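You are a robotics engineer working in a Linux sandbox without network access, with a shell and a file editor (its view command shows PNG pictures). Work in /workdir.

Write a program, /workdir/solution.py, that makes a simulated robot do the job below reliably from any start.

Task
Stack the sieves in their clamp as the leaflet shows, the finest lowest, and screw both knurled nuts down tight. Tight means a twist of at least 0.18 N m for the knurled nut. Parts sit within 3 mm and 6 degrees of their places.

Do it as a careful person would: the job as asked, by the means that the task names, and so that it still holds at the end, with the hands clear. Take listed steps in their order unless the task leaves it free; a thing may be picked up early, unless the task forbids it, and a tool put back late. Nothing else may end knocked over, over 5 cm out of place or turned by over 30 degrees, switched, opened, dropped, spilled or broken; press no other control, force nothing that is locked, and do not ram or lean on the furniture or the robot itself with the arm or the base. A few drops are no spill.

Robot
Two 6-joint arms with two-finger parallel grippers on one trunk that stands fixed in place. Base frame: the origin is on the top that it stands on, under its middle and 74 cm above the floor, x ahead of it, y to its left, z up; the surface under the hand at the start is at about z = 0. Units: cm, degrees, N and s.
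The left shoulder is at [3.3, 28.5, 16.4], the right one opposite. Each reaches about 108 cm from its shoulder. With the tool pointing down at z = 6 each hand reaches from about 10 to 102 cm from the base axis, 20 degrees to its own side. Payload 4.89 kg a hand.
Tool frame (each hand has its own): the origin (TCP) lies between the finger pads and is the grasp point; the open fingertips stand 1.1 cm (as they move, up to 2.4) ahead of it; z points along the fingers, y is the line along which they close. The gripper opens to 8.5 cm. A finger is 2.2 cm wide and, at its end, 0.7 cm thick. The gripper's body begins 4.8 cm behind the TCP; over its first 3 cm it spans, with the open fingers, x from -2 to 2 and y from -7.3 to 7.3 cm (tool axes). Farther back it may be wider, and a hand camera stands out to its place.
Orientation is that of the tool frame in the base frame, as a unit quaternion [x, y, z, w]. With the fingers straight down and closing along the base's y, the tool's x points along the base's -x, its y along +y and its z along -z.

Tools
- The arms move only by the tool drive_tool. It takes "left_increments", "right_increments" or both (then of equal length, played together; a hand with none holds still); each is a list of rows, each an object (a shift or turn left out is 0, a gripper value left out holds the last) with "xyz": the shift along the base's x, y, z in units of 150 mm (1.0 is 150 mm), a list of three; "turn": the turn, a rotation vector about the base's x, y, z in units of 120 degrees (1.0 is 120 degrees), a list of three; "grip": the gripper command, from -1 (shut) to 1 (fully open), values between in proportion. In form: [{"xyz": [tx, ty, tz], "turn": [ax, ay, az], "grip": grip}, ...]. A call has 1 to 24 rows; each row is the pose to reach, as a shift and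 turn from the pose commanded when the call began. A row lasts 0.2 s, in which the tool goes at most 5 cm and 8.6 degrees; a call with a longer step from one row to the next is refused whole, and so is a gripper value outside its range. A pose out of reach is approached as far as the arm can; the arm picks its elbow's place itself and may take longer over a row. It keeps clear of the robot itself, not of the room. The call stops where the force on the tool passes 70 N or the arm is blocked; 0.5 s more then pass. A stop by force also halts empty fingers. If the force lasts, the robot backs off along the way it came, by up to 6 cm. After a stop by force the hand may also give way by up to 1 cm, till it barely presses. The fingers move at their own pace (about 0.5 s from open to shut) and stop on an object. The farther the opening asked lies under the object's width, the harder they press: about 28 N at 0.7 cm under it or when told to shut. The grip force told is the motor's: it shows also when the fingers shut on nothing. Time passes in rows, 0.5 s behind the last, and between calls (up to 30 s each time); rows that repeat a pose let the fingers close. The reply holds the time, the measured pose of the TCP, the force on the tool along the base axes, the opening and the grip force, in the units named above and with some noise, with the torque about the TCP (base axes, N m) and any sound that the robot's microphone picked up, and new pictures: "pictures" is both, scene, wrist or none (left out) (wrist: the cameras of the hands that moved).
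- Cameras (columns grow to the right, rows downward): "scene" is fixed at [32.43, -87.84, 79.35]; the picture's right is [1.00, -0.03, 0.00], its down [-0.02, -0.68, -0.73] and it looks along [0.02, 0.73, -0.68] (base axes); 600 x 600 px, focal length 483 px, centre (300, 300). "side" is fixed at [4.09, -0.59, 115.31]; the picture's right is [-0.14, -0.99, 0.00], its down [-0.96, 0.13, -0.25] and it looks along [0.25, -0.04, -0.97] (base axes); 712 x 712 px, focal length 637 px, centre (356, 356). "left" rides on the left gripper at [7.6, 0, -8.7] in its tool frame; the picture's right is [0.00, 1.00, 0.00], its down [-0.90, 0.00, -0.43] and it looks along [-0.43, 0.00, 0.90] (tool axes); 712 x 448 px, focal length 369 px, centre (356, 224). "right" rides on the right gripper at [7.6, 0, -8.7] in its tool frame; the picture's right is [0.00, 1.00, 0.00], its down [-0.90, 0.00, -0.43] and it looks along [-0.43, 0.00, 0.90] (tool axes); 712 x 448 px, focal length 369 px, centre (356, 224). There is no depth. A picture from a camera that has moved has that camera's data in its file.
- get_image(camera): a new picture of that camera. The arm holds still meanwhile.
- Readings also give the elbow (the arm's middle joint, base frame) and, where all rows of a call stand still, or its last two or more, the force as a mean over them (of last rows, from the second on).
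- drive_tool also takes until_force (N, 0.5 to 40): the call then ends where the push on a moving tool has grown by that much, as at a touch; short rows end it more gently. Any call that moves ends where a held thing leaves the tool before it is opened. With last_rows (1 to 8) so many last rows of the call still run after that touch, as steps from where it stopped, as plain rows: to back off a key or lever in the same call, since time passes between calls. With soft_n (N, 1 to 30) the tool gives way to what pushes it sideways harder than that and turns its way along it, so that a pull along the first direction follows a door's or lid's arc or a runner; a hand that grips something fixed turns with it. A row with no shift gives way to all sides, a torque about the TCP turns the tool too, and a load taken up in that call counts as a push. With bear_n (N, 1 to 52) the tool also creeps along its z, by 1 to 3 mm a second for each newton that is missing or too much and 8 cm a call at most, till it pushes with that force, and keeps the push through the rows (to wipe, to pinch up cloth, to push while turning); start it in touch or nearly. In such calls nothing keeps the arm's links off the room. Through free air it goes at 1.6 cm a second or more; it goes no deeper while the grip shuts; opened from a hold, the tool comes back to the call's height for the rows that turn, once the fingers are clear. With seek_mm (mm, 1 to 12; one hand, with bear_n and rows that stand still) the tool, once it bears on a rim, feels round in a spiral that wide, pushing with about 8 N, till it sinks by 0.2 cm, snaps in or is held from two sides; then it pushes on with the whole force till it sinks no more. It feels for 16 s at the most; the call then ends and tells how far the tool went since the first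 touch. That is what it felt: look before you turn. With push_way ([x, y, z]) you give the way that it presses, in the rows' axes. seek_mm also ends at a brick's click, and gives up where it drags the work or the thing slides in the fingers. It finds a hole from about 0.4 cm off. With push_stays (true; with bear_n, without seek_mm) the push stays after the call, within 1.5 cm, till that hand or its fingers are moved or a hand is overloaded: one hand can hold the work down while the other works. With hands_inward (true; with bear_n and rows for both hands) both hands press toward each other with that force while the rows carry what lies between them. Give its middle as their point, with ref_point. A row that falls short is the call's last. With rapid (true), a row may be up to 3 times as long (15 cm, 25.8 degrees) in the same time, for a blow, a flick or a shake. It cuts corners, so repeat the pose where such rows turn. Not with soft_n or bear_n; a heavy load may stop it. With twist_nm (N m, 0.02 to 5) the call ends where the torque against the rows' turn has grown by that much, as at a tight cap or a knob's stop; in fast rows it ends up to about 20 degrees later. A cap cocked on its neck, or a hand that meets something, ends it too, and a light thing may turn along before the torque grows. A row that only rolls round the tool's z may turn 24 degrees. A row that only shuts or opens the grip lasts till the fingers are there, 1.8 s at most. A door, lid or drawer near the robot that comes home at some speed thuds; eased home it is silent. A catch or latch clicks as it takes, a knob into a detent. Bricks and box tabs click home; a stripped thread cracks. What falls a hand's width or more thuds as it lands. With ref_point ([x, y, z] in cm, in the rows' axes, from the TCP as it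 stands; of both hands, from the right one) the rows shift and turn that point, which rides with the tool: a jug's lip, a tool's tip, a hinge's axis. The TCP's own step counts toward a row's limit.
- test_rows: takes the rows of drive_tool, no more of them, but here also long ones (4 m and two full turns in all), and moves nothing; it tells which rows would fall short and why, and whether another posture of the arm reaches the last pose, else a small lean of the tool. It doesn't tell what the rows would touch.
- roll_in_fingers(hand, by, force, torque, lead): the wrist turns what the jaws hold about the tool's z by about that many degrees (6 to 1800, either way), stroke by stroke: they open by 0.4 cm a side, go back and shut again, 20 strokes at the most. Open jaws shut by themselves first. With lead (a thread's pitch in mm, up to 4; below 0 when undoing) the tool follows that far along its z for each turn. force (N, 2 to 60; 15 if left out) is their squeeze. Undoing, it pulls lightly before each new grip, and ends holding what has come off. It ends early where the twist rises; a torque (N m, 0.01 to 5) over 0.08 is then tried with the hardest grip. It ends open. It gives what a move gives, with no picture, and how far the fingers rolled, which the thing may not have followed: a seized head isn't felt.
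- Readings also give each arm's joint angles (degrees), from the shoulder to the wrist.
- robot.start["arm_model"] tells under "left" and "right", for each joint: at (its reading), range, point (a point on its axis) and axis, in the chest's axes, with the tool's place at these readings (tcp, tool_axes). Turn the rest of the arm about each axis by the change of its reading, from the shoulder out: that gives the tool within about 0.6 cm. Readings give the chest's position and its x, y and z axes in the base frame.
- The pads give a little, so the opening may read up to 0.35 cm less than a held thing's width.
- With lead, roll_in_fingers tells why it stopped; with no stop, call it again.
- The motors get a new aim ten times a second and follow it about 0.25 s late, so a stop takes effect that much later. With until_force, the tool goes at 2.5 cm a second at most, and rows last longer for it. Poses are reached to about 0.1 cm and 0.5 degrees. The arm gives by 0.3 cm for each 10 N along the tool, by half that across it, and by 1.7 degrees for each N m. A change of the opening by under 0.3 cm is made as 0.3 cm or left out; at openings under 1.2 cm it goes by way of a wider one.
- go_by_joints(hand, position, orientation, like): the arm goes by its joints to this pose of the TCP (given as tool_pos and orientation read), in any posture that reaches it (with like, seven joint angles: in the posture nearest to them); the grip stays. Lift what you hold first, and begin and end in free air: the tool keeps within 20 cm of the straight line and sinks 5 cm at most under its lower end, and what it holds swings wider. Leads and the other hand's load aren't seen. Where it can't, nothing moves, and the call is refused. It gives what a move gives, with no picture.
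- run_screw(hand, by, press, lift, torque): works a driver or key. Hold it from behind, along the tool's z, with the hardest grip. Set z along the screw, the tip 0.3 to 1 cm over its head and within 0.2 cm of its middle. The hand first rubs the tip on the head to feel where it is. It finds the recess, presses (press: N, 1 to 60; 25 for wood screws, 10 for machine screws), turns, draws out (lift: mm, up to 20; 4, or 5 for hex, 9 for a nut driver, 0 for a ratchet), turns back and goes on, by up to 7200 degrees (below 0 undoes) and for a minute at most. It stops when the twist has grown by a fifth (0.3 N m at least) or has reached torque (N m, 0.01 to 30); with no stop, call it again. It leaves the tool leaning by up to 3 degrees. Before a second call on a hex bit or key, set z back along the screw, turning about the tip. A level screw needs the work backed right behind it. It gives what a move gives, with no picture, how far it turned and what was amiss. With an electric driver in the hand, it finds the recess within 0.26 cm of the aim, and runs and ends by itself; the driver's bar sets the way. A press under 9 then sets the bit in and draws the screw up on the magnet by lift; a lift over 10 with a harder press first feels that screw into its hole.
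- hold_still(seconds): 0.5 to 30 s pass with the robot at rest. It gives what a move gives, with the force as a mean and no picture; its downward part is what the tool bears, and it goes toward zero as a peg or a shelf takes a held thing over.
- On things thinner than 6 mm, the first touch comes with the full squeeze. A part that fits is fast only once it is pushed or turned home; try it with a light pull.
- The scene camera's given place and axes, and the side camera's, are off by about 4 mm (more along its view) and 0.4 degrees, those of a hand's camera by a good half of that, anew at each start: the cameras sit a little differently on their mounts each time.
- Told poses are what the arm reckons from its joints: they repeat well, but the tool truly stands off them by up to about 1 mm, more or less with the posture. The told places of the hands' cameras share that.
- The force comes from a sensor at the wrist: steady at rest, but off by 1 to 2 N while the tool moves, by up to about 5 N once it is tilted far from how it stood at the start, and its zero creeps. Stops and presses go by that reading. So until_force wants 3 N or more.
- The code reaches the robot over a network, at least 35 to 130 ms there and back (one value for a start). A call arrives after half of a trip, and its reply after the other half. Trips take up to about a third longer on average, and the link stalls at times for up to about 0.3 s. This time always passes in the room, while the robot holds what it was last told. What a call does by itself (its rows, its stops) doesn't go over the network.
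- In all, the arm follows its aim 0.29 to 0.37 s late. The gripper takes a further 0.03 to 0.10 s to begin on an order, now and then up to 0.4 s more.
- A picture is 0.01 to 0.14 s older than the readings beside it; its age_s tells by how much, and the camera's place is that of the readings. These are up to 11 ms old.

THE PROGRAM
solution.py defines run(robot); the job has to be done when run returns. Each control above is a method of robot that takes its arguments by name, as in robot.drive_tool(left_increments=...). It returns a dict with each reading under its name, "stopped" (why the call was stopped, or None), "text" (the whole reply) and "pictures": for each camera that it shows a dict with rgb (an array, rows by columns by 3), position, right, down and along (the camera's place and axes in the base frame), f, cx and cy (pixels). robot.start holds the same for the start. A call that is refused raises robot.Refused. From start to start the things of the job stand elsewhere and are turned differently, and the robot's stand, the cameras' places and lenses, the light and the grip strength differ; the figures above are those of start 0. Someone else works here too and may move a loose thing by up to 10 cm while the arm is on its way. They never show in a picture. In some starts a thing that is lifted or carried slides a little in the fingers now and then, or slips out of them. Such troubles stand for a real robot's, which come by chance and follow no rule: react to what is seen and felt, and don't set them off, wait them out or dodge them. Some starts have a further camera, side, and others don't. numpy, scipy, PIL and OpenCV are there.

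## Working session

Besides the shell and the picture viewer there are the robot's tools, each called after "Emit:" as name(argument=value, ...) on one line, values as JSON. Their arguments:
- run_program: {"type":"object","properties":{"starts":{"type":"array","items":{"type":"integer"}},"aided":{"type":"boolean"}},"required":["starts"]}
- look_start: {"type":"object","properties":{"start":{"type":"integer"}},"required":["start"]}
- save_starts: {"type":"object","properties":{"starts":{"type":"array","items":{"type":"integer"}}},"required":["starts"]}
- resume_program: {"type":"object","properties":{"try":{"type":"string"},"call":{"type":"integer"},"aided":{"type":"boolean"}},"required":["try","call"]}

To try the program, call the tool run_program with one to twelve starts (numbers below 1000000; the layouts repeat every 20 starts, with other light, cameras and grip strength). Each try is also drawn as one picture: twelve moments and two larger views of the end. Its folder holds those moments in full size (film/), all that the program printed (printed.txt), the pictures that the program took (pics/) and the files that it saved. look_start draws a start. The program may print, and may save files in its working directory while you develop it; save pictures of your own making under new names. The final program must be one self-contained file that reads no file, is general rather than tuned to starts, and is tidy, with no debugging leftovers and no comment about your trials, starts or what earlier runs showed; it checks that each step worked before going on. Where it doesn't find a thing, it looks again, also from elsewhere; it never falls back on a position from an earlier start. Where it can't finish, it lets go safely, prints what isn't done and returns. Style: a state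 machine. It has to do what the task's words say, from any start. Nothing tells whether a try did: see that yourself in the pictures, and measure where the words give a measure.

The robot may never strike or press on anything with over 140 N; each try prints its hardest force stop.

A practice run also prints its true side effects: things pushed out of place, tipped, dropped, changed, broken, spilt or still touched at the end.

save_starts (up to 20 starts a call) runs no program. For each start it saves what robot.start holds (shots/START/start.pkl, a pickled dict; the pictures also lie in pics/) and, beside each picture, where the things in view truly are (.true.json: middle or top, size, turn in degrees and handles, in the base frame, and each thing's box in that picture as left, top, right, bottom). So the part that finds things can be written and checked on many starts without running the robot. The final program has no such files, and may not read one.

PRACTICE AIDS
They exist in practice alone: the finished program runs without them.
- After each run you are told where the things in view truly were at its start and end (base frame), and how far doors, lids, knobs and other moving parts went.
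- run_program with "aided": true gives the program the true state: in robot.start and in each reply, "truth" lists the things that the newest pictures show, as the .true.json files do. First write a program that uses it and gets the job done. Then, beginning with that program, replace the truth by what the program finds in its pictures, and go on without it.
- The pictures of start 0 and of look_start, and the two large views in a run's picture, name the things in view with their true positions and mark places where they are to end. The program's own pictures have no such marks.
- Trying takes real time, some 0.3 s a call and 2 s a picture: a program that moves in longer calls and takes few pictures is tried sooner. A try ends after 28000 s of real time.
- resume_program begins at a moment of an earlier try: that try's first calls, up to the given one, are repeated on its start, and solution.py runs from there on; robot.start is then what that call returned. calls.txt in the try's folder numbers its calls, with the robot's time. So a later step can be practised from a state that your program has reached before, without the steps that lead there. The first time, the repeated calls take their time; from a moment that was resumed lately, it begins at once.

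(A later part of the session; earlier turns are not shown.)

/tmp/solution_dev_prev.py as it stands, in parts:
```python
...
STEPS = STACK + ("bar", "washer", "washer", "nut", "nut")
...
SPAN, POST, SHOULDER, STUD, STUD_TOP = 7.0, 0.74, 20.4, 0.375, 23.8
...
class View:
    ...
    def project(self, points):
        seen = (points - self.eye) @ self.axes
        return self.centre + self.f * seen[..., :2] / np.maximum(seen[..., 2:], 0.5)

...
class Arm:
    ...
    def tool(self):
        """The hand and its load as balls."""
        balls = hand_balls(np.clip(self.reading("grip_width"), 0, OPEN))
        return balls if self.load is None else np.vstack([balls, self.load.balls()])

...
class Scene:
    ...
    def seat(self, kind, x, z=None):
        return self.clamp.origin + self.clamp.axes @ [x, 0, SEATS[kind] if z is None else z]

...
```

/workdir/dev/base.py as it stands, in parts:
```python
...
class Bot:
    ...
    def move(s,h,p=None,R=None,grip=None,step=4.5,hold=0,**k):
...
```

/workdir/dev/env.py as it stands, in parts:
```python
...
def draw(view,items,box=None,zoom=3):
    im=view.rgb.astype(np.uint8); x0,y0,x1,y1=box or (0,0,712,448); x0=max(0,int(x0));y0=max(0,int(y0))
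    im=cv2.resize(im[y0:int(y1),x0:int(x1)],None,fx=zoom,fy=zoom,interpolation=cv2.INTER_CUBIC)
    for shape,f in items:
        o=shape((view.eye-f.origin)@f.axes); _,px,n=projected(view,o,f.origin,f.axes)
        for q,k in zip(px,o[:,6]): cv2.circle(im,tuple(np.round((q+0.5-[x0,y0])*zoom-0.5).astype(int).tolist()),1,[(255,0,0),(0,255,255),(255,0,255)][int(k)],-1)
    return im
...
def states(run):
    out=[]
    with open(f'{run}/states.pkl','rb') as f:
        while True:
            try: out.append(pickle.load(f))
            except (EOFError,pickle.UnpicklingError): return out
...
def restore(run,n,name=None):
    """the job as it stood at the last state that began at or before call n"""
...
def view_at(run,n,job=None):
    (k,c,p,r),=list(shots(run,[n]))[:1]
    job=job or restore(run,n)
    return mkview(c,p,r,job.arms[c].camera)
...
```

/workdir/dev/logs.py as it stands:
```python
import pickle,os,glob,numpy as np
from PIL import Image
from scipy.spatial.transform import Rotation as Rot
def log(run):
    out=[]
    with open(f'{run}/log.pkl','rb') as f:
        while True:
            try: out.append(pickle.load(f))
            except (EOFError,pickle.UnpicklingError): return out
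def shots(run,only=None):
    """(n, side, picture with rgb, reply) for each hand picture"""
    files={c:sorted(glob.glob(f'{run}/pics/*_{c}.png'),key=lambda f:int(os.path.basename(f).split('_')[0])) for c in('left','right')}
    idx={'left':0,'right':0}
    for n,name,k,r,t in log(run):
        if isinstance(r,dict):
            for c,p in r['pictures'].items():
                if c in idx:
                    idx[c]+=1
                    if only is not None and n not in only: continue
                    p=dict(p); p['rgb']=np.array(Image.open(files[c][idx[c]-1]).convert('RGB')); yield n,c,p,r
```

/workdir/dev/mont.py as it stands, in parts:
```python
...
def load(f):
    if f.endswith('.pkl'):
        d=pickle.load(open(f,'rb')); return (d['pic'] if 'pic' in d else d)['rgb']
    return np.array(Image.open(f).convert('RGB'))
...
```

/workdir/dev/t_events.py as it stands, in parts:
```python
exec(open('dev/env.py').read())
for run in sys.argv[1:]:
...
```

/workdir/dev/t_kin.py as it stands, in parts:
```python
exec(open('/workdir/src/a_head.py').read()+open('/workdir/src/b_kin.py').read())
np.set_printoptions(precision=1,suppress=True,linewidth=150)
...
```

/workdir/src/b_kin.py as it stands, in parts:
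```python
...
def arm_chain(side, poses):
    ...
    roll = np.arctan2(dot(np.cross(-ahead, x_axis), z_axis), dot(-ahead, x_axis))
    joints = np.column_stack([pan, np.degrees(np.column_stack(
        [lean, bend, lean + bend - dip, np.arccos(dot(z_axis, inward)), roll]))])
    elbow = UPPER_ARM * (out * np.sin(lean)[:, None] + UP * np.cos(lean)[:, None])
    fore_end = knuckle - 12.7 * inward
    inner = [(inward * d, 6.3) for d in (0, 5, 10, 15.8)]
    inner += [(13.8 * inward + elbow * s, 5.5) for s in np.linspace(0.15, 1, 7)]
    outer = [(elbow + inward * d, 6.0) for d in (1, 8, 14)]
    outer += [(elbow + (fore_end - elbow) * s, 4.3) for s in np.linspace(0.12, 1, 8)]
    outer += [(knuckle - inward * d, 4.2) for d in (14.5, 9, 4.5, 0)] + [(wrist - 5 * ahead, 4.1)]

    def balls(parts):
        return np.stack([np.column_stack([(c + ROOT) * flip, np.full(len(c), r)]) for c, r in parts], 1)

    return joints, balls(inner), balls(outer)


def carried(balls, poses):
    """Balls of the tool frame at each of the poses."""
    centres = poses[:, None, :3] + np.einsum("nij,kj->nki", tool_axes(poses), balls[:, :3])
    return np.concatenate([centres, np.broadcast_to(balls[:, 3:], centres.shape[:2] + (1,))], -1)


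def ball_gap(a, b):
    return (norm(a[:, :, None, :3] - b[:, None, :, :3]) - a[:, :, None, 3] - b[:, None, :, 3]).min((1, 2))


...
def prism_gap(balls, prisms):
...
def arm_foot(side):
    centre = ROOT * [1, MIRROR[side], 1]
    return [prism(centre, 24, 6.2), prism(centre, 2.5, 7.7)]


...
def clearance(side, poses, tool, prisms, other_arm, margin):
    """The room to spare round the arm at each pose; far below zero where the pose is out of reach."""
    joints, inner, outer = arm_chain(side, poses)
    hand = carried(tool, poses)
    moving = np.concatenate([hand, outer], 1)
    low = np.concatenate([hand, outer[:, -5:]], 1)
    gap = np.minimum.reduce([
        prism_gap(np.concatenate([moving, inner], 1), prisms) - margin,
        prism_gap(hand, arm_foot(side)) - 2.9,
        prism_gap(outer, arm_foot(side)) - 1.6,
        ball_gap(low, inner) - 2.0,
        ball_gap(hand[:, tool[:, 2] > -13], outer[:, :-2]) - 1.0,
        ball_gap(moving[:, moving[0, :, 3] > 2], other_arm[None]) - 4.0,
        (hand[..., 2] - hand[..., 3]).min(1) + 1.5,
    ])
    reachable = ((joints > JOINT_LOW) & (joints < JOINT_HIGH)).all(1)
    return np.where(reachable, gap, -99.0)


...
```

Emit:
run_program(starts=[0,2,3,5,8,9], aided=true)

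```text
start 0: the program ran to its end; ended at 357 s after 316 calls; force stops 0; side effects: none; picture: runs/013_start0/film.png
truly, at the start (base frame, cm): sieve clamp middle [27.6, -8.9, 11.9], turned -93.0 degrees; collecting pan middle [17.1, 2.0, 1.3], turned -95.0 degrees; purple sieve middle [33.7, -36.5, 1.3], turned -120.0 degrees; blue sieve middle [24.0, 28.6, 1.3], turned -85.0 degrees; teal sieve middle [18.3, -46.0, 1.3], turned -78.0 degrees; green sieve middle [24.6, 17.1, 1.3], turned -99.0 degrees; yellow sieve middle [18.8, -24.6, 1.3], turned -112.0 degrees; orange sieve middle [37.8, 15.5, 1.3], turned -101.0 degrees; red sieve middle [18.0, -33.9, 1.3], turned -55.0 degrees; sieve lid middle [16.0, 12.1, 1.2], turned -116.0 degrees; clamp bar middle [43.8, -0.3, 0.7], turned -116.0 degrees; thick washer middle [23.3, 7.5, 0.5], turned -118.0 degrees; thick washer middle [44.1, -22.0, 0.5], turned -81.0 degrees; knurled nut middle [38.4, -20.8, 0.8], turned 178.0 degrees; knurled nut middle [44.5, -32.1, 0.8], turned 159.0 degrees; leaflet middle [64.8, -13.4, 13.3], turned -91.0 degrees
truly, at the end (base frame, cm): sieve clamp middle [27.5, -8.9, 11.9], turned -93.0 degrees; collecting pan middle [17.1, 2.0, 1.3], turned -95.0 degrees; purple sieve middle [33.7, -36.5, 1.3], turned -120.0 degrees; blue sieve middle [24.0, 28.6, 1.3], turned -85.0 degrees; teal sieve middle [18.3, -46.0, 1.3], turned -78.0 degrees; green sieve middle [24.6, 17.1, 1.3], turned -99.0 degrees; yellow sieve middle [18.8, -24.6, 1.3], turned -112.0 degrees; orange sieve middle [37.8, 15.5, 1.3], turned -101.0 degrees; red sieve middle [18.0, -33.9, 1.3], turned -55.0 degrees; sieve lid middle [16.0, 12.1, 1.2], turned -116.0 degrees; clamp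 bar middle [43.8, -0.3, 0.7], turned -116.0 degrees; thick washer middle [23.3, 7.5, 0.5], turned -118.0 degrees; thick washer middle [44.1, -22.0, 0.5], turned -81.0 degrees; knurled nut middle [37.8, -27.2, 0.8], turned -161.0 degrees; knurled nut middle [44.5, -32.1, 0.8], turned 159.0 degrees

start 2: the program ran to its end; ended at 350 s after 305 calls; force stops 0; side effects: none; picture: runs/013_start2/film.png
truly, at the start (base frame, cm): sieve clamp middle [24.6, -9.7, 11.9], turned -115.0 degrees; collecting pan middle [18.1, 6.9, 1.3], turned -89.0 degrees; purple sieve middle [44.3, -26.2, 1.3], turned -140.0 degrees; blue sieve middle [42.4, 17.6, 1.3], turned -99.0 degrees; teal sieve middle [37.8, -41.1, 1.3], turned -88.0 degrees; green sieve middle [19.4, 15.8, 1.3], turned -72.0 degrees; yellow sieve middle [18.3, -26.0, 1.3], turned -94.0 degrees; orange sieve middle [30.9, 14.8, 1.3], turned -99.0 degrees; red sieve middle [25.5, -35.8, 1.3], turned -64.0 degrees; sieve lid middle [20.1, 27.9, 1.2], turned -87.0 degrees; clamp bar middle [43.3, -3.3, 0.7], turned -125.0 degrees; thick washer middle [28.3, 5.3, 0.5], turned -82.0 degrees; thick washer middle [28.8, -27.4, 0.5], turned -101.0 degrees; knurled nut middle [42.7, -18.7, 0.8], turned 141.0 degrees; knurled nut middle [46.1, -36.8, 0.8], turned -168.0 degrees; leaflet middle [62.8, -16.3, 13.3], turned -87.0 degrees
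truly, at the end (base frame, cm): sieve clamp middle [24.6, -9.8, 11.9], turned -114.0 degrees; collecting pan middle [18.1, 6.9, 1.3], turned -89.0 degrees; purple sieve middle [44.3, -26.2, 1.3], turned -140.0 degrees; blue sieve middle [42.4, 17.6, 1.3], turned -99.0 degrees; teal sieve middle [37.8, -41.1, 1.3], turned -88.0 degrees; green sieve middle [19.4, 15.8, 1.3], turned -72.0 degrees; yellow sieve middle [18.3, -26.0, 1.3], turned -94.0 degrees; orange sieve middle [30.9, 14.8, 1.3], turned -99.0 degrees; red sieve middle [25.5, -35.8, 1.3], turned -64.0 degrees; sieve lid middle [20.1, 27.9, 1.2], turned -87.0 degrees; clamp bar middle [43.3, -3.3, 0.7], turned -125.0 degrees; thick washer middle [28.3, 5.3, 0.5], turned -82.0 degrees; thick washer middle [28.8, -27.4, 0.5], turned -101.0 degrees; knurled nut middle [42.7, -18.7, 0.8], turned 141.0 degrees; knurled nut middle [46.1, -36.8, 0.8], turned -168.0 degrees

start 3: the program ran to its end; ended at 341 s after 303 calls; force stops 0; side effects: none; picture: runs/013_start3/film.png
truly, at the start (base frame, cm): sieve clamp middle [26.5, -14.5, 11.9], turned -126.0 degrees; collecting pan middle [21.4, 1.1, 1.3], turned -78.0 degrees; purple sieve middle [39.3, -39.7, 1.3], turned -96.0 degrees; blue sieve middle [36.1, 22.0, 1.3], turned -103.0 degrees; teal sieve middle [35.2, -52.8, 1.3], turned -68.0 degrees; green sieve middle [22.1, 13.5, 1.3], turned -102.0 degrees; yellow sieve middle [24.2, -30.7, 1.3], turned -68.0 degrees; orange sieve middle [35.1, 8.9, 1.3], turned -92.0 degrees; red sieve middle [29.7, -41.3, 1.3], turned -99.0 degrees; sieve lid middle [13.3, 19.6, 1.2], turned -129.0 degrees; clamp bar middle [43.2, 3.6, 0.7], turned -96.0 degrees; thick washer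 middle [29.0, -0.9, 0.5], turned -77.0 degrees; thick washer middle [35.3, -30.2, 0.5], turned -65.0 degrees; knurled nut middle [42.0, -29.2, 0.8], turned 177.0 degrees; knurled nut middle [52.3, -33.1, 0.8], turned -164.0 degrees; leaflet middle [61.9, -5.5, 13.3], turned -90.0 degrees
truly, at the end (base frame, cm): sieve clamp middle [26.5, -14.5, 11.9], turned -126.0 degrees; collecting pan middle [21.4, 1.1, 1.3], turned -78.0 degrees; purple sieve middle [39.3, -39.7, 1.3], turned -96.0 degrees; blue sieve middle [36.1, 22.0, 1.3], turned -103.0 degrees; teal sieve middle [35.2, -52.8, 1.3], turned -68.0 degrees; green sieve middle [22.1, 13.5, 1.3], turned -102.0 degrees; yellow sieve middle [24.2, -30.7, 1.3], turned -68.0 degrees; orange sieve middle [35.1, 8.9, 1.3], turned -92.0 degrees; red sieve middle [29.7, -41.3, 1.3], turned -99.0 degrees; sieve lid middle [13.3, 19.6, 1.2], turned -129.0 degrees; clamp bar middle [43.2, 3.6, 0.7], turned -96.0 degrees; thick washer middle [29.0, -0.9, 0.5], turned -77.0 degrees; thick washer middle [35.3, -30.2, 0.5], turned -65.0 degrees; knurled nut middle [42.0, -29.2, 0.8], turned 177.0 degrees; knurled nut middle [52.3, -33.1, 0.8], turned -164.0 degrees; leaflet middle [61.9, -5.5, 13.3], turned -90.0 degrees

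start 5: the program ran to its end; ended at 375 s after 312 calls; force stops 0; side effects: none; picture: runs/013_start5/film.png
truly, at the start (base frame, cm): sieve clamp middle [28.4, -1.4, 11.9], turned -94.0 degrees; collecting pan middle [14.7, 15.3, 1.3], turned -110.0 degrees; purple sieve middle [33.3, -29.9, 1.3], turned -89.0 degrees; blue sieve middle [34.8, 35.0, 1.3], turned -113.0 degrees; teal sieve middle [24.4, -35.1, 1.3], turned -69.0 degrees; green sieve middle [24.7, 29.0, 1.3], turned -80.0 degrees; yellow sieve middle [15.3, -16.4, 1.3], turned -76.0 degrees; orange sieve middle [33.2, 25.7, 1.3], turned -70.0 degrees; red sieve middle [16.0, -24.4, 1.3], turned -87.0 degrees; sieve lid middle [14.7, 24.3, 1.2], turned -79.0 degrees; clamp bar middle [39.6, 12.3, 0.7], turned -90.0 degrees; thick washer middle [26.0, 17.3, 0.5], turned -102.0 degrees; thick washer middle [30.7, -18.8, 0.5], turned -55.0 degrees; knurled nut middle [37.8, -9.2, 0.8], turned -179.0 degrees; knurled nut middle [49.7, -17.2, 0.8], turned 179.0 degrees; leaflet middle [58.9, 9.9, 13.3], turned -80.0 degrees
truly, at the end (base frame, cm): sieve clamp middle [28.4, -1.4, 11.9], turned -94.0 degrees; collecting pan middle [14.7, 15.3, 1.3], turned -110.0 degrees; purple sieve middle [33.3, -29.9, 1.3], turned -89.0 degrees; blue sieve middle [34.8, 35.0, 1.3], turned -113.0 degrees; teal sieve middle [24.4, -35.1, 1.3], turned -69.0 degrees; green sieve middle [24.7, 29.0, 1.3], turned -80.0 degrees; yellow sieve middle [15.3, -16.4, 1.3], turned -76.0 degrees; orange sieve middle [33.2, 25.7, 1.3], turned -70.0 degrees; red sieve middle [16.0, -24.4, 1.3], turned -87.0 degrees; sieve lid middle [14.7, 24.3, 1.2], turned -79.0 degrees; clamp bar middle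 [39.6, 12.3, 0.7], turned -90.0 degrees; thick washer middle [26.0, 17.3, 0.5], turned -102.0 degrees; thick washer middle [30.7, -18.8, 0.5], turned -55.0 degrees; knurled nut middle [37.8, -9.2, 0.8], turned -179.0 degrees; knurled nut middle [49.7, -17.2, 0.8], turned 179.0 degrees; leaflet middle [58.9, 9.9, 13.3], turned -80.0 degrees

start 8: the program ran to its end; ended at 332 s after 314 calls; force stops 0; side effects: none; picture: runs/013_start8/film.png
truly, at the start (base frame, cm): sieve clamp middle [31.0, -20.5, 11.9], turned -96.0 degrees; collecting pan middle [12.8, -8.9, 1.3], turned -61.0 degrees; purple sieve middle [34.2, -44.4, 1.3], turned -103.0 degrees; blue sieve middle [33.0, 17.2, 1.3], turned -107.0 degrees; teal sieve middle [19.5, -54.9, 1.3], turned -123.0 degrees; green sieve middle [22.5, 5.8, 1.3], turned -108.0 degrees; yellow sieve middle [11.8, -30.6, 1.3], turned -99.0 degrees; orange sieve middle [32.7, 5.4, 1.3], turned -51.0 degrees; red sieve middle [19.3, -42.4, 1.3], turned -92.0 degrees; sieve lid middle [12.0, 10.1, 1.2], turned -107.0 degrees; clamp bar middle [42.9, 4.6, 0.7], turned -97.0 degrees; thick washer middle [45.5, -8.6, 0.5], turned -111.0 degrees; thick washer middle [21.4, -34.6, 0.5], turned -75.0 degrees; knurled nut middle [48.2, -36.0, 0.8], turned -161.0 degrees; knurled nut middle [43.5, -47.9, 0.8], turned -151.0 degrees; leaflet middle [61.9, -10.4, 13.3], turned -97.0 degrees
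truly, at the end (base frame, cm): sieve clamp middle [31.0, -20.5, 11.9], turned -97.0 degrees; collecting pan middle [12.8, -8.9, 1.3], turned -61.0 degrees; purple sieve middle [34.2, -44.4, 1.3], turned -103.0 degrees; blue sieve middle [33.0, 17.2, 1.3], turned -107.0 degrees; teal sieve middle [19.5, -54.9, 1.3], turned -123.0 degrees; green sieve middle [22.5, 5.8, 1.3], turned -108.0 degrees; yellow sieve middle [11.8, -30.6, 1.3], turned -99.0 degrees; orange sieve middle [32.7, 5.4, 1.3], turned -51.0 degrees; red sieve middle [19.3, -42.4, 1.3], turned -92.0 degrees; sieve lid middle [12.0, 10.1, 1.2], turned -107.0 degrees; clamp bar middle [42.9, 4.6, 0.7], turned -97.0 degrees; thick washer middle [45.5, -8.6, 0.5], turned -111.0 degrees; thick washer middle [21.4, -34.6, 0.5], turned -75.0 degrees; knurled nut middle [48.2, -36.0, 0.8], turned -161.0 degrees; knurled nut middle [43.5, -47.9, 0.8], turned -151.0 degrees; leaflet middle [61.9, -10.4, 13.3], turned -97.0 degrees

start 9: the program ran to its end; ended at 344 s after 312 calls; force stops 0; side effects: none; picture: runs/013_start9/film.png
truly, at the start (base frame, cm): sieve clamp middle [27.7, -10.0, 11.9], turned -106.0 degrees; collecting pan middle [24.9, 5.1, 1.3], turned -83.0 degrees; purple sieve middle [33.4, -32.7, 1.3], turned -96.0 degrees; blue sieve middle [30.2, 27.8, 1.3], turned -100.0 degrees; teal sieve middle [35.0, -41.9, 1.3], turned -95.0 degrees; green sieve middle [11.0, 6.8, 1.3], turned -126.0 degrees; yellow sieve middle [12.6, -17.8, 1.3], turned -95.0 degrees; orange sieve middle [22.9, 17.1, 1.3], turned -100.0 degrees; red sieve middle [18.2, -29.6, 1.3], turned -87.0 degrees; sieve lid middle [13.9, 18.9, 1.2], turned -106.0 degrees; clamp bar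 middle [44.2, 14.3, 0.7], turned -96.0 degrees; thick washer middle [45.3, -5.9, 0.5], turned -108.0 degrees; thick washer middle [26.2, -26.3, 0.5], turned -88.0 degrees; knurled nut middle [41.7, -25.1, 0.8], turned 167.0 degrees; knurled nut middle [43.1, -37.7, 0.8], turned -162.0 degrees; leaflet middle [61.6, -4.0, 13.3], turned -86.0 degrees
truly, at the end (base frame, cm): sieve clamp middle [27.7, -10.0, 11.9], turned -106.0 degrees; collecting pan middle [24.9, 5.1, 1.3], turned -83.0 degrees; purple sieve middle [33.4, -32.7, 1.3], turned -96.0 degrees; blue sieve middle [30.2, 27.8, 1.3], turned -100.0 degrees; teal sieve middle [35.0, -41.9, 1.3], turned -95.0 degrees; green sieve middle [11.0, 6.8, 1.3], turned -126.0 degrees; yellow sieve middle [12.6, -17.8, 1.3], turned -95.0 degrees; orange sieve middle [22.9, 17.1, 1.3], turned -100.0 degrees; red sieve middle [18.2, -29.6, 1.3], turned -87.0 degrees; sieve lid middle [13.9, 18.9, 1.2], turned -106.0 degrees; clamp bar middle [44.2, 14.3, 0.7], turned -96.0 degrees; thick washer middle [45.3, -5.9, 0.5], turned -108.0 degrees; thick washer middle [26.2, -26.3, 0.5], turned -88.0 degrees; knurled nut middle [34.6, -22.9, 0.8], turned 156.0 degrees; knurled nut middle [43.1, -37.7, 0.8], turned -162.0 degrees
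```

```bash
cd /workdir && python - <<'E'
import pickle,glob,collections
D=collections.defaultdict(list)
for f in sorted(glob.glob('runs/013_*/env.pkl')):
    for o in pickle.load(open(f,'rb')):
        if isinstance(o,str): print(f,o); continue
        side,a,l,hit,end,j,F=o
        D[a,l].append(f'{hit:.1f}({side[0]},{j[1]+j[3]:.0f})' if hit else '-')
print('a\\l',*[f'{l:>19}' for l in (-7,-4,0,4,8,12.7,16,19)])
for a in (-10,-7,-4,0,3,5.5,7.5):
    print(f'{a:>4}',*[f'{",".join(D[a,l]):>19}' for l in (-7,-4,0,4,8,12.7,16,19)])
E
```

```text
runs/013_start0/env.pkl the right hand fell short of its pose
runs/013_start0/env.pkl the left hand fell short of its pose
runs/013_start2/env.pkl the left arm has no free way
runs/013_start2/env.pkl the right arm has no free way
runs/013_start5/env.pkl the left hand fell short of its pose
runs/013_start8/env.pkl the left hand fell short of its pose
runs/013_start9/env.pkl the left hand fell short of its pose
a\l                  -7                  -4                   0                   4                   8                12.7                  16                  19
 -10                   -                                       -                 -,-                   -                 -,-             -,-,-,-                 -,-
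  -7                                                           -             -,-,-,-             -,-,-,-                                 -,-,-,-               -,-,-
  -4                                       - 4.7(r,131),4.5(r,139)             -,-,-,-               -,-,-          3.8(r,143)          2.9(l,120)      2.9(l,122),-,-
   0                 -,- 5.3(r,136),5.2(r,137)          6.9(r,136)          5.3(r,133)          3.8(r,135) 4.0(l,123),4.0(l,129),3.9(l,124),3.9(l,132)                   -                 -,-
   3               -,-,- 4.2(r,141),4.1(r,139) 6.4(r,137),7.6(r,134)                                                                                                   -
 5.5                                   -,-,- 4.5(l,135),4.8(r,141)                                                                                                   -
 7.5                   -                   -               -,-,-                   -                                                                                
```

```bash
cd /workdir && cat dev/t_self2.py | head -30; python - <<'E'
exec(open('dev/env.py').read())
for run in sorted(glob.glob('runs/009_*')+glob.glob('runs/011_*')):
    try: L=log(run); S=states(run)
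    except Exception: continue
    prev=None; out=[]
    for n,name,k,r,t in L:
        if isinstance(r,dict):
            for th in r.get('truth') or []:
                if th['name']=='sieve clamp':
                    cur=(*th['centre'],th['yaw'])
                    if prev and cur!=prev:
                        s=[x for x in S if x[0]<n][-1]
                        out.append(f"{n}:{s[1]}/{STEPS[min(13,len(s[2]['placed']))]}{'*' if 'seek_mm' in k else ''} {np.round(np.subtract(cur,prev),1).tolist()}")
                    prev=cur
    print(run,out)
for run in sorted(glob.glob('runs/013_*')):
    L=log(run) if os.path.exists(run+'/log.pkl') else []
E
```

```text
__name__='x'; exec(open('dev/t_self.py').read())
n=len(tool)
groups={'finger':hand[:,:32],'palm':hand[:,32:34],'cam':hand[:,34:35],'cam2':hand[:,35:36],**{f'sh{i}':hand[:,36+i:37+i] for i in range(6)},**{f'w{i}':outer[:,-5+i:][:,:1] for i in range(5)},'fore':outer[:,3:-5]}
F={}
for g,B in groups.items():
    F[g,'foot']=prism_gap(B,arm_foot('right')[:1]); F[g,'flange']=prism_gap(B,arm_foot('right')[1:]); F[g,'should']=ball_gap(B,inner[:,:4]); 
    if g!='fore': F[g,'upper']=ball_gap(B,inner[:,4:])
    F[g,'stand']=prism_gap(B,CAMERA_STAND)
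own=(why=="the arm would meet the robot's body")
expl=np.zeros(len(P),bool)
for k,v in F.items():
    m=np.quantile(v[~bad],0.001); e=own&(v<m)
    if m<5: print(k,'%.2f'%m,int(e.sum()))
    if m<5: expl|=e
print(own.sum(),expl.sum())
Q=np.array([[18.79,-45.83,8.0,15,-35]]); j,inner,outer=arm_chain('right',Q); hand=carried(tool,Q)
groups={'finger':hand[:,:32],'palm':hand[:,32:34],'cam':hand[:,34:35],'cam2':hand[:,35:36],**{f'sh{i}':hand[:,36+i:37+i] for i in range(6)},**{f'w{i}':outer[:,-5+i:][:,:1] for i in range(5)}}
for g,B in groups.items(): print(g,prism_gap(B,arm_foot('right')[:1]),ball_gap(B,inner[:,:4]),ball_gap(B,inner[:,4:]))
runs/009_start0 []
runs/009_start2 ['9:grasp/pan [0.1, 0.3, 0.3, 0.0]', '10:grasp/pan [0.1, 0.0, 0.0, 0.0]', '12:grasp/pan [-0.2, -0.3, -0.3, 0.0]']
runs/009_start3 ['208:thread/nut [0.0, -0.1, 0.0, 0.0]', '209:screw/nut [0.0, 0.1, 0.0, 0.0]']
runs/009_start4 ['189:thread/washer* [0.0, 0.0, 0.0, 1.0]']
runs/011_start40 ['60:lower/purple* [-0.1, 0.0, 0.0, 0.0]']
runs/011_start41 []
runs/011_start42 ['15:grasp/pan [-0.2, 0.5, 0.1, -3.0]', '16:grasp/pan [-0.5, 0.4, -0.1, -4.0]', '249:thread/washer* [0.1, -0.1, 0.0, -1.0]']
runs/011_start45 []
runs/011_start46 ['16:grasp/pan [0.1, 0.0, 0.1, 0.0]', '17:grasp/pan [-0.1, 0.0, -0.1, 0.0]', '18:grasp/pan [0.0, 0.0, 0.0, -1.0]', '23:lower/pan* [0.0, 0.0, 0.0, 1.0]']
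runs/011_start47 []
runs/011_start48 ['275:thread/nut [0.0, -0.1, 0.0, -1.0]']
runs/011_start49 ['231:thread/washer* [0.2, 0.0, 0.0, -1.0]', '245:thread/nut [-0.1, 0.0, 0.0, 0.0]']
runs/011_start50 ['120:grasp/yellow [0.0, 0.0, 0.1, 0.0]', '121:grasp/yellow [0.0, 0.0, -0.1, -1.0]', '122:grasp/yellow [0.1, 0.0, 0.0, 0.0]']
runs/011_start51 []
runs/011_start52 []
runs/011_start53 ['286:thread/bar* [-0.2, -0.1, 0.0, 1.0]', '288:recover/bar [0.0, -0.1, 0.0, 0.0]']
```

```bash
cd /workdir && cat dev/t_self.py dev/t_plan.py && python - <<'E'
import re
s=open('src/b_kin.py').read()
s=s.replace("outer += [(elbow + (fore_end - elbow) * s, 4.3) for s in np.linspace(0.12, 1, 8)]","outer += [(elbow + (fore_end - elbow) * s, 5.9) for s in np.linspace(0.14, 1.04, 8)]")
open('src/b_kin.py','w').write(s)
E
python dev/t_self2.py | head -40
```

```text
exec(open('dev/env.py').read())
import collections,re
O=[]
for s in (0,2): o,other=pickle.load(open(f'runs/010_start{s}/tests.pkl','rb')); O+=o
D=[]  # pose, bad, why
for side,mode,poses,g,j,text,r in O:
    m=re.search(r'row ([\d, ]+) \(row \d+: ([^;]*);',text)
    bad=[int(x)-1 for x in m.group(1).split(',')] if m else []
    first=min(bad) if bad else len(poses)
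    for i in range(max(0,len(poses)-3),first): D.append((poses[i],0,''))
    if bad and 'meet' in m.group(2): D.append((poses[first],1,m.group(2)))
P=np.array([d[0] for d in D]); bad=np.array([d[1] for d in D])>0; why=np.array([d[2] for d in D])
tool=hand_balls(7.0); j,inner,outer=arm_chain('right',P); hand=carried(tool,P); low=np.concatenate([hand,outer[:,-5:]],1); moving=np.concatenate([hand,outer],1)
G=np.stack([prism_gap(low,arm_foot('right')),ball_gap(low,inner),ball_gap(hand[:,tool[:,2]>-13],outer[:,:-2]),ball_gap(moving,other[None]),prism_gap(moving,arm_foot('left')),prism_gap(moving,CAMERA_STAND)],1)
if __name__=='__main__':
  print(len(P),bad.sum())
  names='ownfoot owninner handouter otherarm otherfoot stand'.split()
  for k,nm in enumerate(names):
    sel=(G.argmin(1)==k)
    print(nm,[(lo,int((sel&(G[:,k]>=lo)&(G[:,k]<lo+1)&~bad).sum()),int((sel&(G[:,k]>=lo)&(G[:,k]<lo+1)&bad).sum())) for lo in range(-3,8)])
  for p,g,jj,w in sorted(zip(P[bad],G[bad],j[bad],why[bad]),key=lambda x:-x[1].min())[:30]: print(p,g,jj,w[18:])
exec(open('/workdir/dev/env.py').read())
def fake_arms():
    class L: readings={}
    arms={s:Arm(L,s) for s in MIRROR}; arms['left'].other=arms['right']; arms['right'].other=arms['left']
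    def put(a,p,w=8.5):
        L.readings.update({a.side+'_tool_pos':p[:3],a.side+'_orientation':Rotation.from_matrix(tool_axes(p)).as_quat(),a.side+'_grip_width':w})
    for a in arms.values(): put(a,parked(a))
    return arms,put
def simulate(sc,label):
    arms,put=fake_arms(); pl=Planner(sc,list(arms.values())); out=[]; t0=time.time(); rows=0
    def go(a,goal,tool,w,what):
        nonlocal rows
        way=a.route(goal,sc.for_travel(a),tool)
        if way is None: out.append(f'NOWAY-{what}')
        else: rows+=len(sampled([a.pose()]+way))
        put(a,goal,w)
    while sc.to_do():
        k=sc.to_do()[0]; sh=SHAPES[k]
        try: m=pl.next_move()
        except Setback as e: out.append('**'+str(e)); sc.loose.remove([p for p in sc.loose if p.kind==k][0]); sc.placed.append((k,sc.free_places(k)[0])); continue
        a=m.arm; go(a.other,parked(a.other),hand_balls(8.5),8.5,'park'); go(a,raised(m.pick,HOVER),hand_balls(sh.opening),sh.width,'pick')
        a.load=hold_from(m.part,m.pick); sc.loose.remove(m.part)
        if m.place is None:
            out.append(f"{k[:3]}:{a.side[0]}{wrap(m.pick[3]):.0f}/T{m.pick[4]:.0f}")
            try: g=pl.spot(a)
            except Setback as e: out.append('**'+str(e)); break
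            go(a,raised(g,HOVER),a.tool(),sh.opening,'spot'); h=a.load; p=h.part; p.origin=g[:3]+tool_axes(g)@h.offset; p.angle=None if h.angle is None else h.angle+g[3]; p.set_aside+=1; sc.loose.append(p); a.load=None
            if p.set_aside>3: out.append('**LOOP'); break
        else:
            out.append(f"{k[:3]}:{a.side[0]}{wrap(m.pick[3]):.0f}>{wrap(m.heading-sc.front()-180):.0f}")
            g=a.load.hand_pose(sc.seat(k,m.place,ENTRY),m.heading); go(a,g,a.tool(),sh.opening,'clamp'); a.load=None; sc.placed.append((k,m.place))
    print(label,' '.join(out),rows,round(time.time()-t0,1),flush=True)
if __name__=='__main__':
    for s in (map(int,sys.argv[1:]) if sys.argv[1:] else [s for s in range(20) if s!=14]): simulate(true_scene(s),s)
('finger', 'foot') 2.48 18
('finger', 'flange') 2.51 9
('finger', 'should') 1.98 64
('finger', 'upper') 2.60 9
('finger', 'stand') -1.10 0
('palm', 'should') 4.49 56
('palm', 'stand') -1.25 0
('cam', 'foot') 2.67 16
('cam', 'should') 0.49 39
('cam', 'upper') 3.05 9
('cam', 'stand') -2.01 1
('cam2', 'should') 4.32 43
('cam2', 'stand') -0.65 0
('sh0', 'should') 4.58 64
('sh0', 'stand') -0.99 0
('sh1', 'stand') 0.41 0
('sh2', 'stand') 0.42 1
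('sh3', 'stand') -0.25 2
('sh4', 'stand') 0.01 2
('sh5', 'stand') -1.39 2
('w0', 'foot') 1.10 89
('w0', 'should') 4.51 103
('w1', 'foot') 1.70 86
('w1', 'should') 4.48 103
('w2', 'foot') 3.70 91
('w2', 'should') 4.51 103
('w2', 'upper') 4.95 103
('w2', 'stand') 1.79 0
('w3', 'should') 4.66 103
('w3', 'upper') 4.11 103
('w3', 'stand') -1.72 0
('w4', 'stand') -0.11 0
('fore', 'foot') -0.45 92
('fore', 'should') 2.81 103
('fore', 'stand') 3.70 4
223 207
finger [3.93] [3.85] [9.84]
palm [7.84] [6.35] [12.44]
cam [3.2] [3.76] [10.17]
cam2 [7.43] [6.96] [12.15]
```

```bash
cd /workdir && python - <<'E'
s=open('src/b_kin.py').read()
old=s[s.index("    hand = carried(tool, poses)\n    moving"):s.index("    reachable =")]
new='''    hand, wrist = carried(tool, poses), outer[:, -5:]
    gap = np.minimum.reduce([
        prism_gap(hand, prisms) - margin,
        prism_gap(np.concatenate([inner, outer], 1), prisms) - margin - 0.6,
        prism_gap(hand, arm_foot(side)) - 2.9,
        prism_gap(wrist, arm_foot(side)) - 1.6,
        prism_gap(outer, arm_foot(side)),
        ball_gap(np.concatenate([hand, wrist], 1), inner) - 2.0,
        ball_gap(hand[:, tool[:, 2] > -13], outer[:, :-2]),
        ball_gap(np.concatenate([hand[:, tool[:, 3] > 2], outer], 1), other_arm[None]) - 3.5,
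        (hand[..., 2] - hand[..., 3]).min(1) + 1.5,
    ])
'''
s=s.replace(old,new)
open('src/b_kin.py','w').write(s)
E
time python dev/t_plan.py
```

```text
0 pan:l-40>-45 pur:r5>35 blu:l0/T-15 blu:l-40>-35 tea:r-20/T-45 tea:r-38>-35 gre:l-44>-35 yel:r30/T-15 yel:r48>50 ora:l-46>-35 red:r45/T-35 red:r25>30 lid:l-5>-50 bar:r64>90 was:r35>30 was:l-5>-45 nut:r0>30 nut:r25>45 505 6.5
1 pan:l0>-35 pur:r24>35 blu:l17>35 tea:r75/T-15 tea:r25>45 gre:l-5/T-15 gre:l16>35 yel:r45>35 ora:l-28>-35 red:r39>30 lid:l-55/T-25 lid:l-55>-30 bar:l-84>-90 was:r0>60 was:l0>-20 nut:r0>60 nut:r40>70 500 5.8
2 pan:l-30>-35 pur:r-5>45 blu:l-44>-35 tea:r37>35 gre:l-17>-35 yel:r30/T-25 yel:r11>35 ora:l-44>-35 red:r10/T-15 red:r-54>-30 lid:l-45/T-15 lid:l-45>-30 bar:r55>90 was:l-25>-25 was:r0/T-15 was:r0>60 nut:r30>60 nut:r35>70 505 6.4
3 pan:l-10>-35 pur:r29>35 blu:l-48>-35 tea:r-13>-35 gre:l-47>-35 yel:r25/T-15 yel:r2>40 ora:l-37>-35 red:l21>30 lid:l-30/T-15 lid:l-30>-25 bar:r84>90 was:r35>60 was:l-85>-15 nut:r0>60 nut:r25>70 500 4.8
4 pan:l-25>-45 pur:r13>35 blu:l15/T-15 blu:l29>35 tea:r-10>-35 gre:l-35/T-15 gre:l-52>-50 yel:r34>35 ora:l-10/T-15 ora:l-37>-35 red:r45/T-25 red:r34>40 lid:l-45/T-35 lid:l-45>-45 bar:l-83>-90 was:l-70>-35 was:r0>50 nut:r45>50 nut:r45>60 484 7.3
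5 pan:l0>-45 pur:r36>35 blu:l12>35 tea:r25/T-15 tea:r31>35 gre:l5/T-15 gre:l-40>-35 yel:r49>35 ora:l-15>-35 red:r55/T-15 red:r48>50 lid:l-65/T-15 lid:l-65>-45 bar:l-90>-90 was:r0>40 was:l0>-35 nut:r0>40 nut:r25/T-15 nut:r25>55 504 7.2
6 pan:l-10>-45 pur:r-5>45 blu:l-47>-35 tea:r-45/T-15 tea:r-47>-40 gre:l-44>-35 yel:r40/T-15 yel:r29>35 ora:r30>40 red:r85/T-25 red:r45>50 lid:l-30/T-15 lid:l-30>-50 bar:l-76>-90 was:r0>30 was:r50/T-15 was:r50>50 nut:r40>30 nut:r25>50 480 7.3
7 pan:r-45>35 pur:r10>40 blu:l-24>-35 tea:r-45/T-15 tea:r-29>-40 gre:l-47>-35 yel:r55/T-15 yel:r44>35 ora:l-26>-35 red:r-25/T-15 red:r-37>-45 lid:l-15/T-15 lid:l-15>-65 bar:l-110>-90 was:r0>15 was:l-20>-60 nut:r0>15 nut:r25>35 495 6.7
8 pan:r10>35 pur:r22>35 blu:r28>45 tea:r-60/T-25 tea:r-43>-35 gre:l-53>-35 yel:r70/T-45 yel:r46>50 ora:l-6>-45 red:r-10/T-45 red:r-72>30 lid:r15>25 bar:r83>90 was:l0>-45 was:r-10/T-35 was:r-90/T-35 was:l0>-55 nut:r0>10 nut:r10>35 578 7.7
9 pan:l-35>-40 pur:r29>35 blu:l-45>-35 tea:r30>35 gre:r-1>35 yel:r40/T-15 yel:r30>45 ora:l-45>-35 red:r85/T-25 red:r33>50 lid:l-35/T-15 lid:l-35>-40 bar:l-96>-90 was:r0>45 was:r0/T-15 was:r0>55 nut:r25>45 nut:r30>55 472 6.3
10 pan:l-30>-50 pur:r-54>-35 blu:r27>35 tea:r-60/T-35 tea:l-42>-45 gre:l-41>-50 yel:r0/T-35 yel:l5>-35 ora:r39>35 red:r-15/T-45 red:l-83>-30 lid:l-10>-75 bar:r87>90 was:r30>-15 was:l-15>-75 nut:r0>-15 nut:r5>15 567 5.8
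11 pan:l0>-35 pur:r0>40 blu:l19>35 tea:r80/T-25 tea:r30>45 gre:l-40/T-15 gre:l-53>-35 yel:r62>35 ora:l-21>-35 red:r0/T-15 red:r-50>-35 lid:l-75/T-25 lid:l-75>-30 bar:l-82>-90 was:r0>60 was:l-30/T-15 was:l-30>-20 nut:r0>60 nut:r40>70 520 7.5
12 pan:l0>-45 pur:r-7>45 blu:l-28>-35 tea:r-20/T-15 tea:r-35>-35 gre:l-10/T-15 gre:l-35>-35 yel:r60>35 ora:l-47>-35 red:r10/T-15 red:r33>30 lid:l-40/T-35 lid:l-40>-50 bar:l-85>-90 was:r0>40 was:l-55>-40 nut:r0>40 nut:r40>50 504 6.4
13 pan:l-10>-45 pur:r2>40 blu:l5/T-15 blu:l30>35 tea:r-45/T-15 tea:r-49>-45 gre:l-37>-35 yel:r-35/T-15 yel:r-51>-50 ora:l-7>-35 red:l51>30 lid:l-35/T-15 lid:l-35>-55 bar:r93>90 was:r30>30 was:r25>50 nut:r30>30 nut:r25>50 477 6.4
15 pan:l0>-35 pur:r1>40 blu:l-10>45 tea:r-10/T-15 tea:r-63>-35 gre:l-45/T-15 gre:l-72>-45 yel:r32>35 ora:l-29>-35 red:r89>30 lid:l-25/T-15 lid:l-25>-25 bar:l-92/T-15 bar:l63>-90 was:r0>70 was:l0>-10 nut:r0>70 nut:r45>75 527 5.8
16 pan:r145>35 pur:r6>45 blu:l-32>-35 tea:r-45/T-15 tea:l-29>-45 gre:l-47>-35 yel:r-15/T-15 yel:l-32>-45 ora:l-27>-50 red:r85/T-25 red:r46>30 lid:l-40/T-15 lid:l-40>-70 bar:r76>90 was:r45>10 was:l0>-65 nut:r0>10 nut:r25>30 549 6.5
17 pan:l-25>-35 pur:r5>35 blu:r-42>-35 tea:r21>35 gre:l-40>-35 yel:r45>35 ora:l-34>-35 red:r47>30 lid:l-5/T-35 lid:l-5>-25 bar:l-90>-90 was:l-55>-15 was:r0>60 nut:r40>60 nut:r40>70 426 3.9
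18 pan:r40>35 pur:r9>45 blu:l-42>-35 tea:r-20/T-15 tea:r-28>-35 gre:l-37>-35 yel:r50/T-25 yel:r55>50 ora:l-39>-35 red:r-5/T-15 red:l-29>-35 lid:l-30/T-15 lid:l-30>-60 bar:l-100>-90 was:l-90>-55 was:r-50/T-15 was:r-50>20 nut:r25>20 nut:r25>35 495 6.8
19 pan:l-5>-50 pur:r33>35 blu:l-51>-35 tea:r0/T-15 tea:r-14>-35 gre:l-30/T-15 gre:l-18>-35 yel:r42>35 ora:l0/T-15 ora:l-29>-50 red:r60/T-25 red:r47>30 lid:l-65/T-35 lid:l-65>-70 bar:l-75>-90 was:r0>20 was:l0>-65 nut:r0>20 nut:r40>40 515 7.5
real	2m2.993s
user	1m51.546s
sys	0m11.613s
```

```bash
cd /workdir && cat dev/mont.py && python - <<'E'
exec(open('dev/env.py').read())
ims=[]
for run in ('runs/011_start40','runs/011_start45','runs/011_start48','runs/011_start52'):
    S=states(run)
    for kind in ('washer','nut'):
        s=[x for x in S if x[1]=='thread' and STEPS[len(x[2]['placed'])]==kind][0]
        job=restore(run,s[0],'thread'); v=view_at(run,s[0],job)
        c=v.project(job.scene.seat('bar',job.move.place,STUD_TOP))
        im=draw(v,[],(c[0]-55,c[1]-60,c[0]+55,c[1]+110),3)
        ims.append(im[:500,:325])
Image.fromarray(np.vstack([np.hstack(ims[0::2]),np.hstack(ims[1::2])])).save('pics/m.png')
E
```

```text
import sys,pickle,numpy as np,cv2
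from PIL import Image
def load(f):
    if f.endswith('.pkl'):
        d=pickle.load(open(f,'rb')); return (d['pic'] if 'pic' in d else d)['rgb']
    return np.array(Image.open(f).convert('RGB'))
def mont(ims,cols,out,labels=None,scale=1):
    H=max(i.shape[0] for i in ims);W=max(i.shape[1] for i in ims)
    rows=-(-len(ims)//cols); M=np.zeros((rows*H,cols*W,3),np.uint8)
    for k,i in enumerate(ims):
        i=np.ascontiguousarray(i)
        if labels: cv2.putText(i,labels[k],(4,16),0,0.55,(255,0,0),2)
        M[k//cols*H:k//cols*H+i.shape[0],k%cols*W:k%cols*W+i.shape[1]]=i
    if scale!=1: M=cv2.resize(M,None,fx=scale,fy=scale,interpolation=cv2.INTER_AREA if scale<1 else cv2.INTER_CUBIC)
    Image.fromarray(M).save(out)
if __name__=='__main__':
    cols=int(sys.argv[1]); sc=float(sys.argv[2]); fs=sys.argv[3:]
    mont([load(f).copy() for f in fs],cols,'/workdir/pics/m.png',[f.split('/')[-1][:-4] for f in fs],sc)
```

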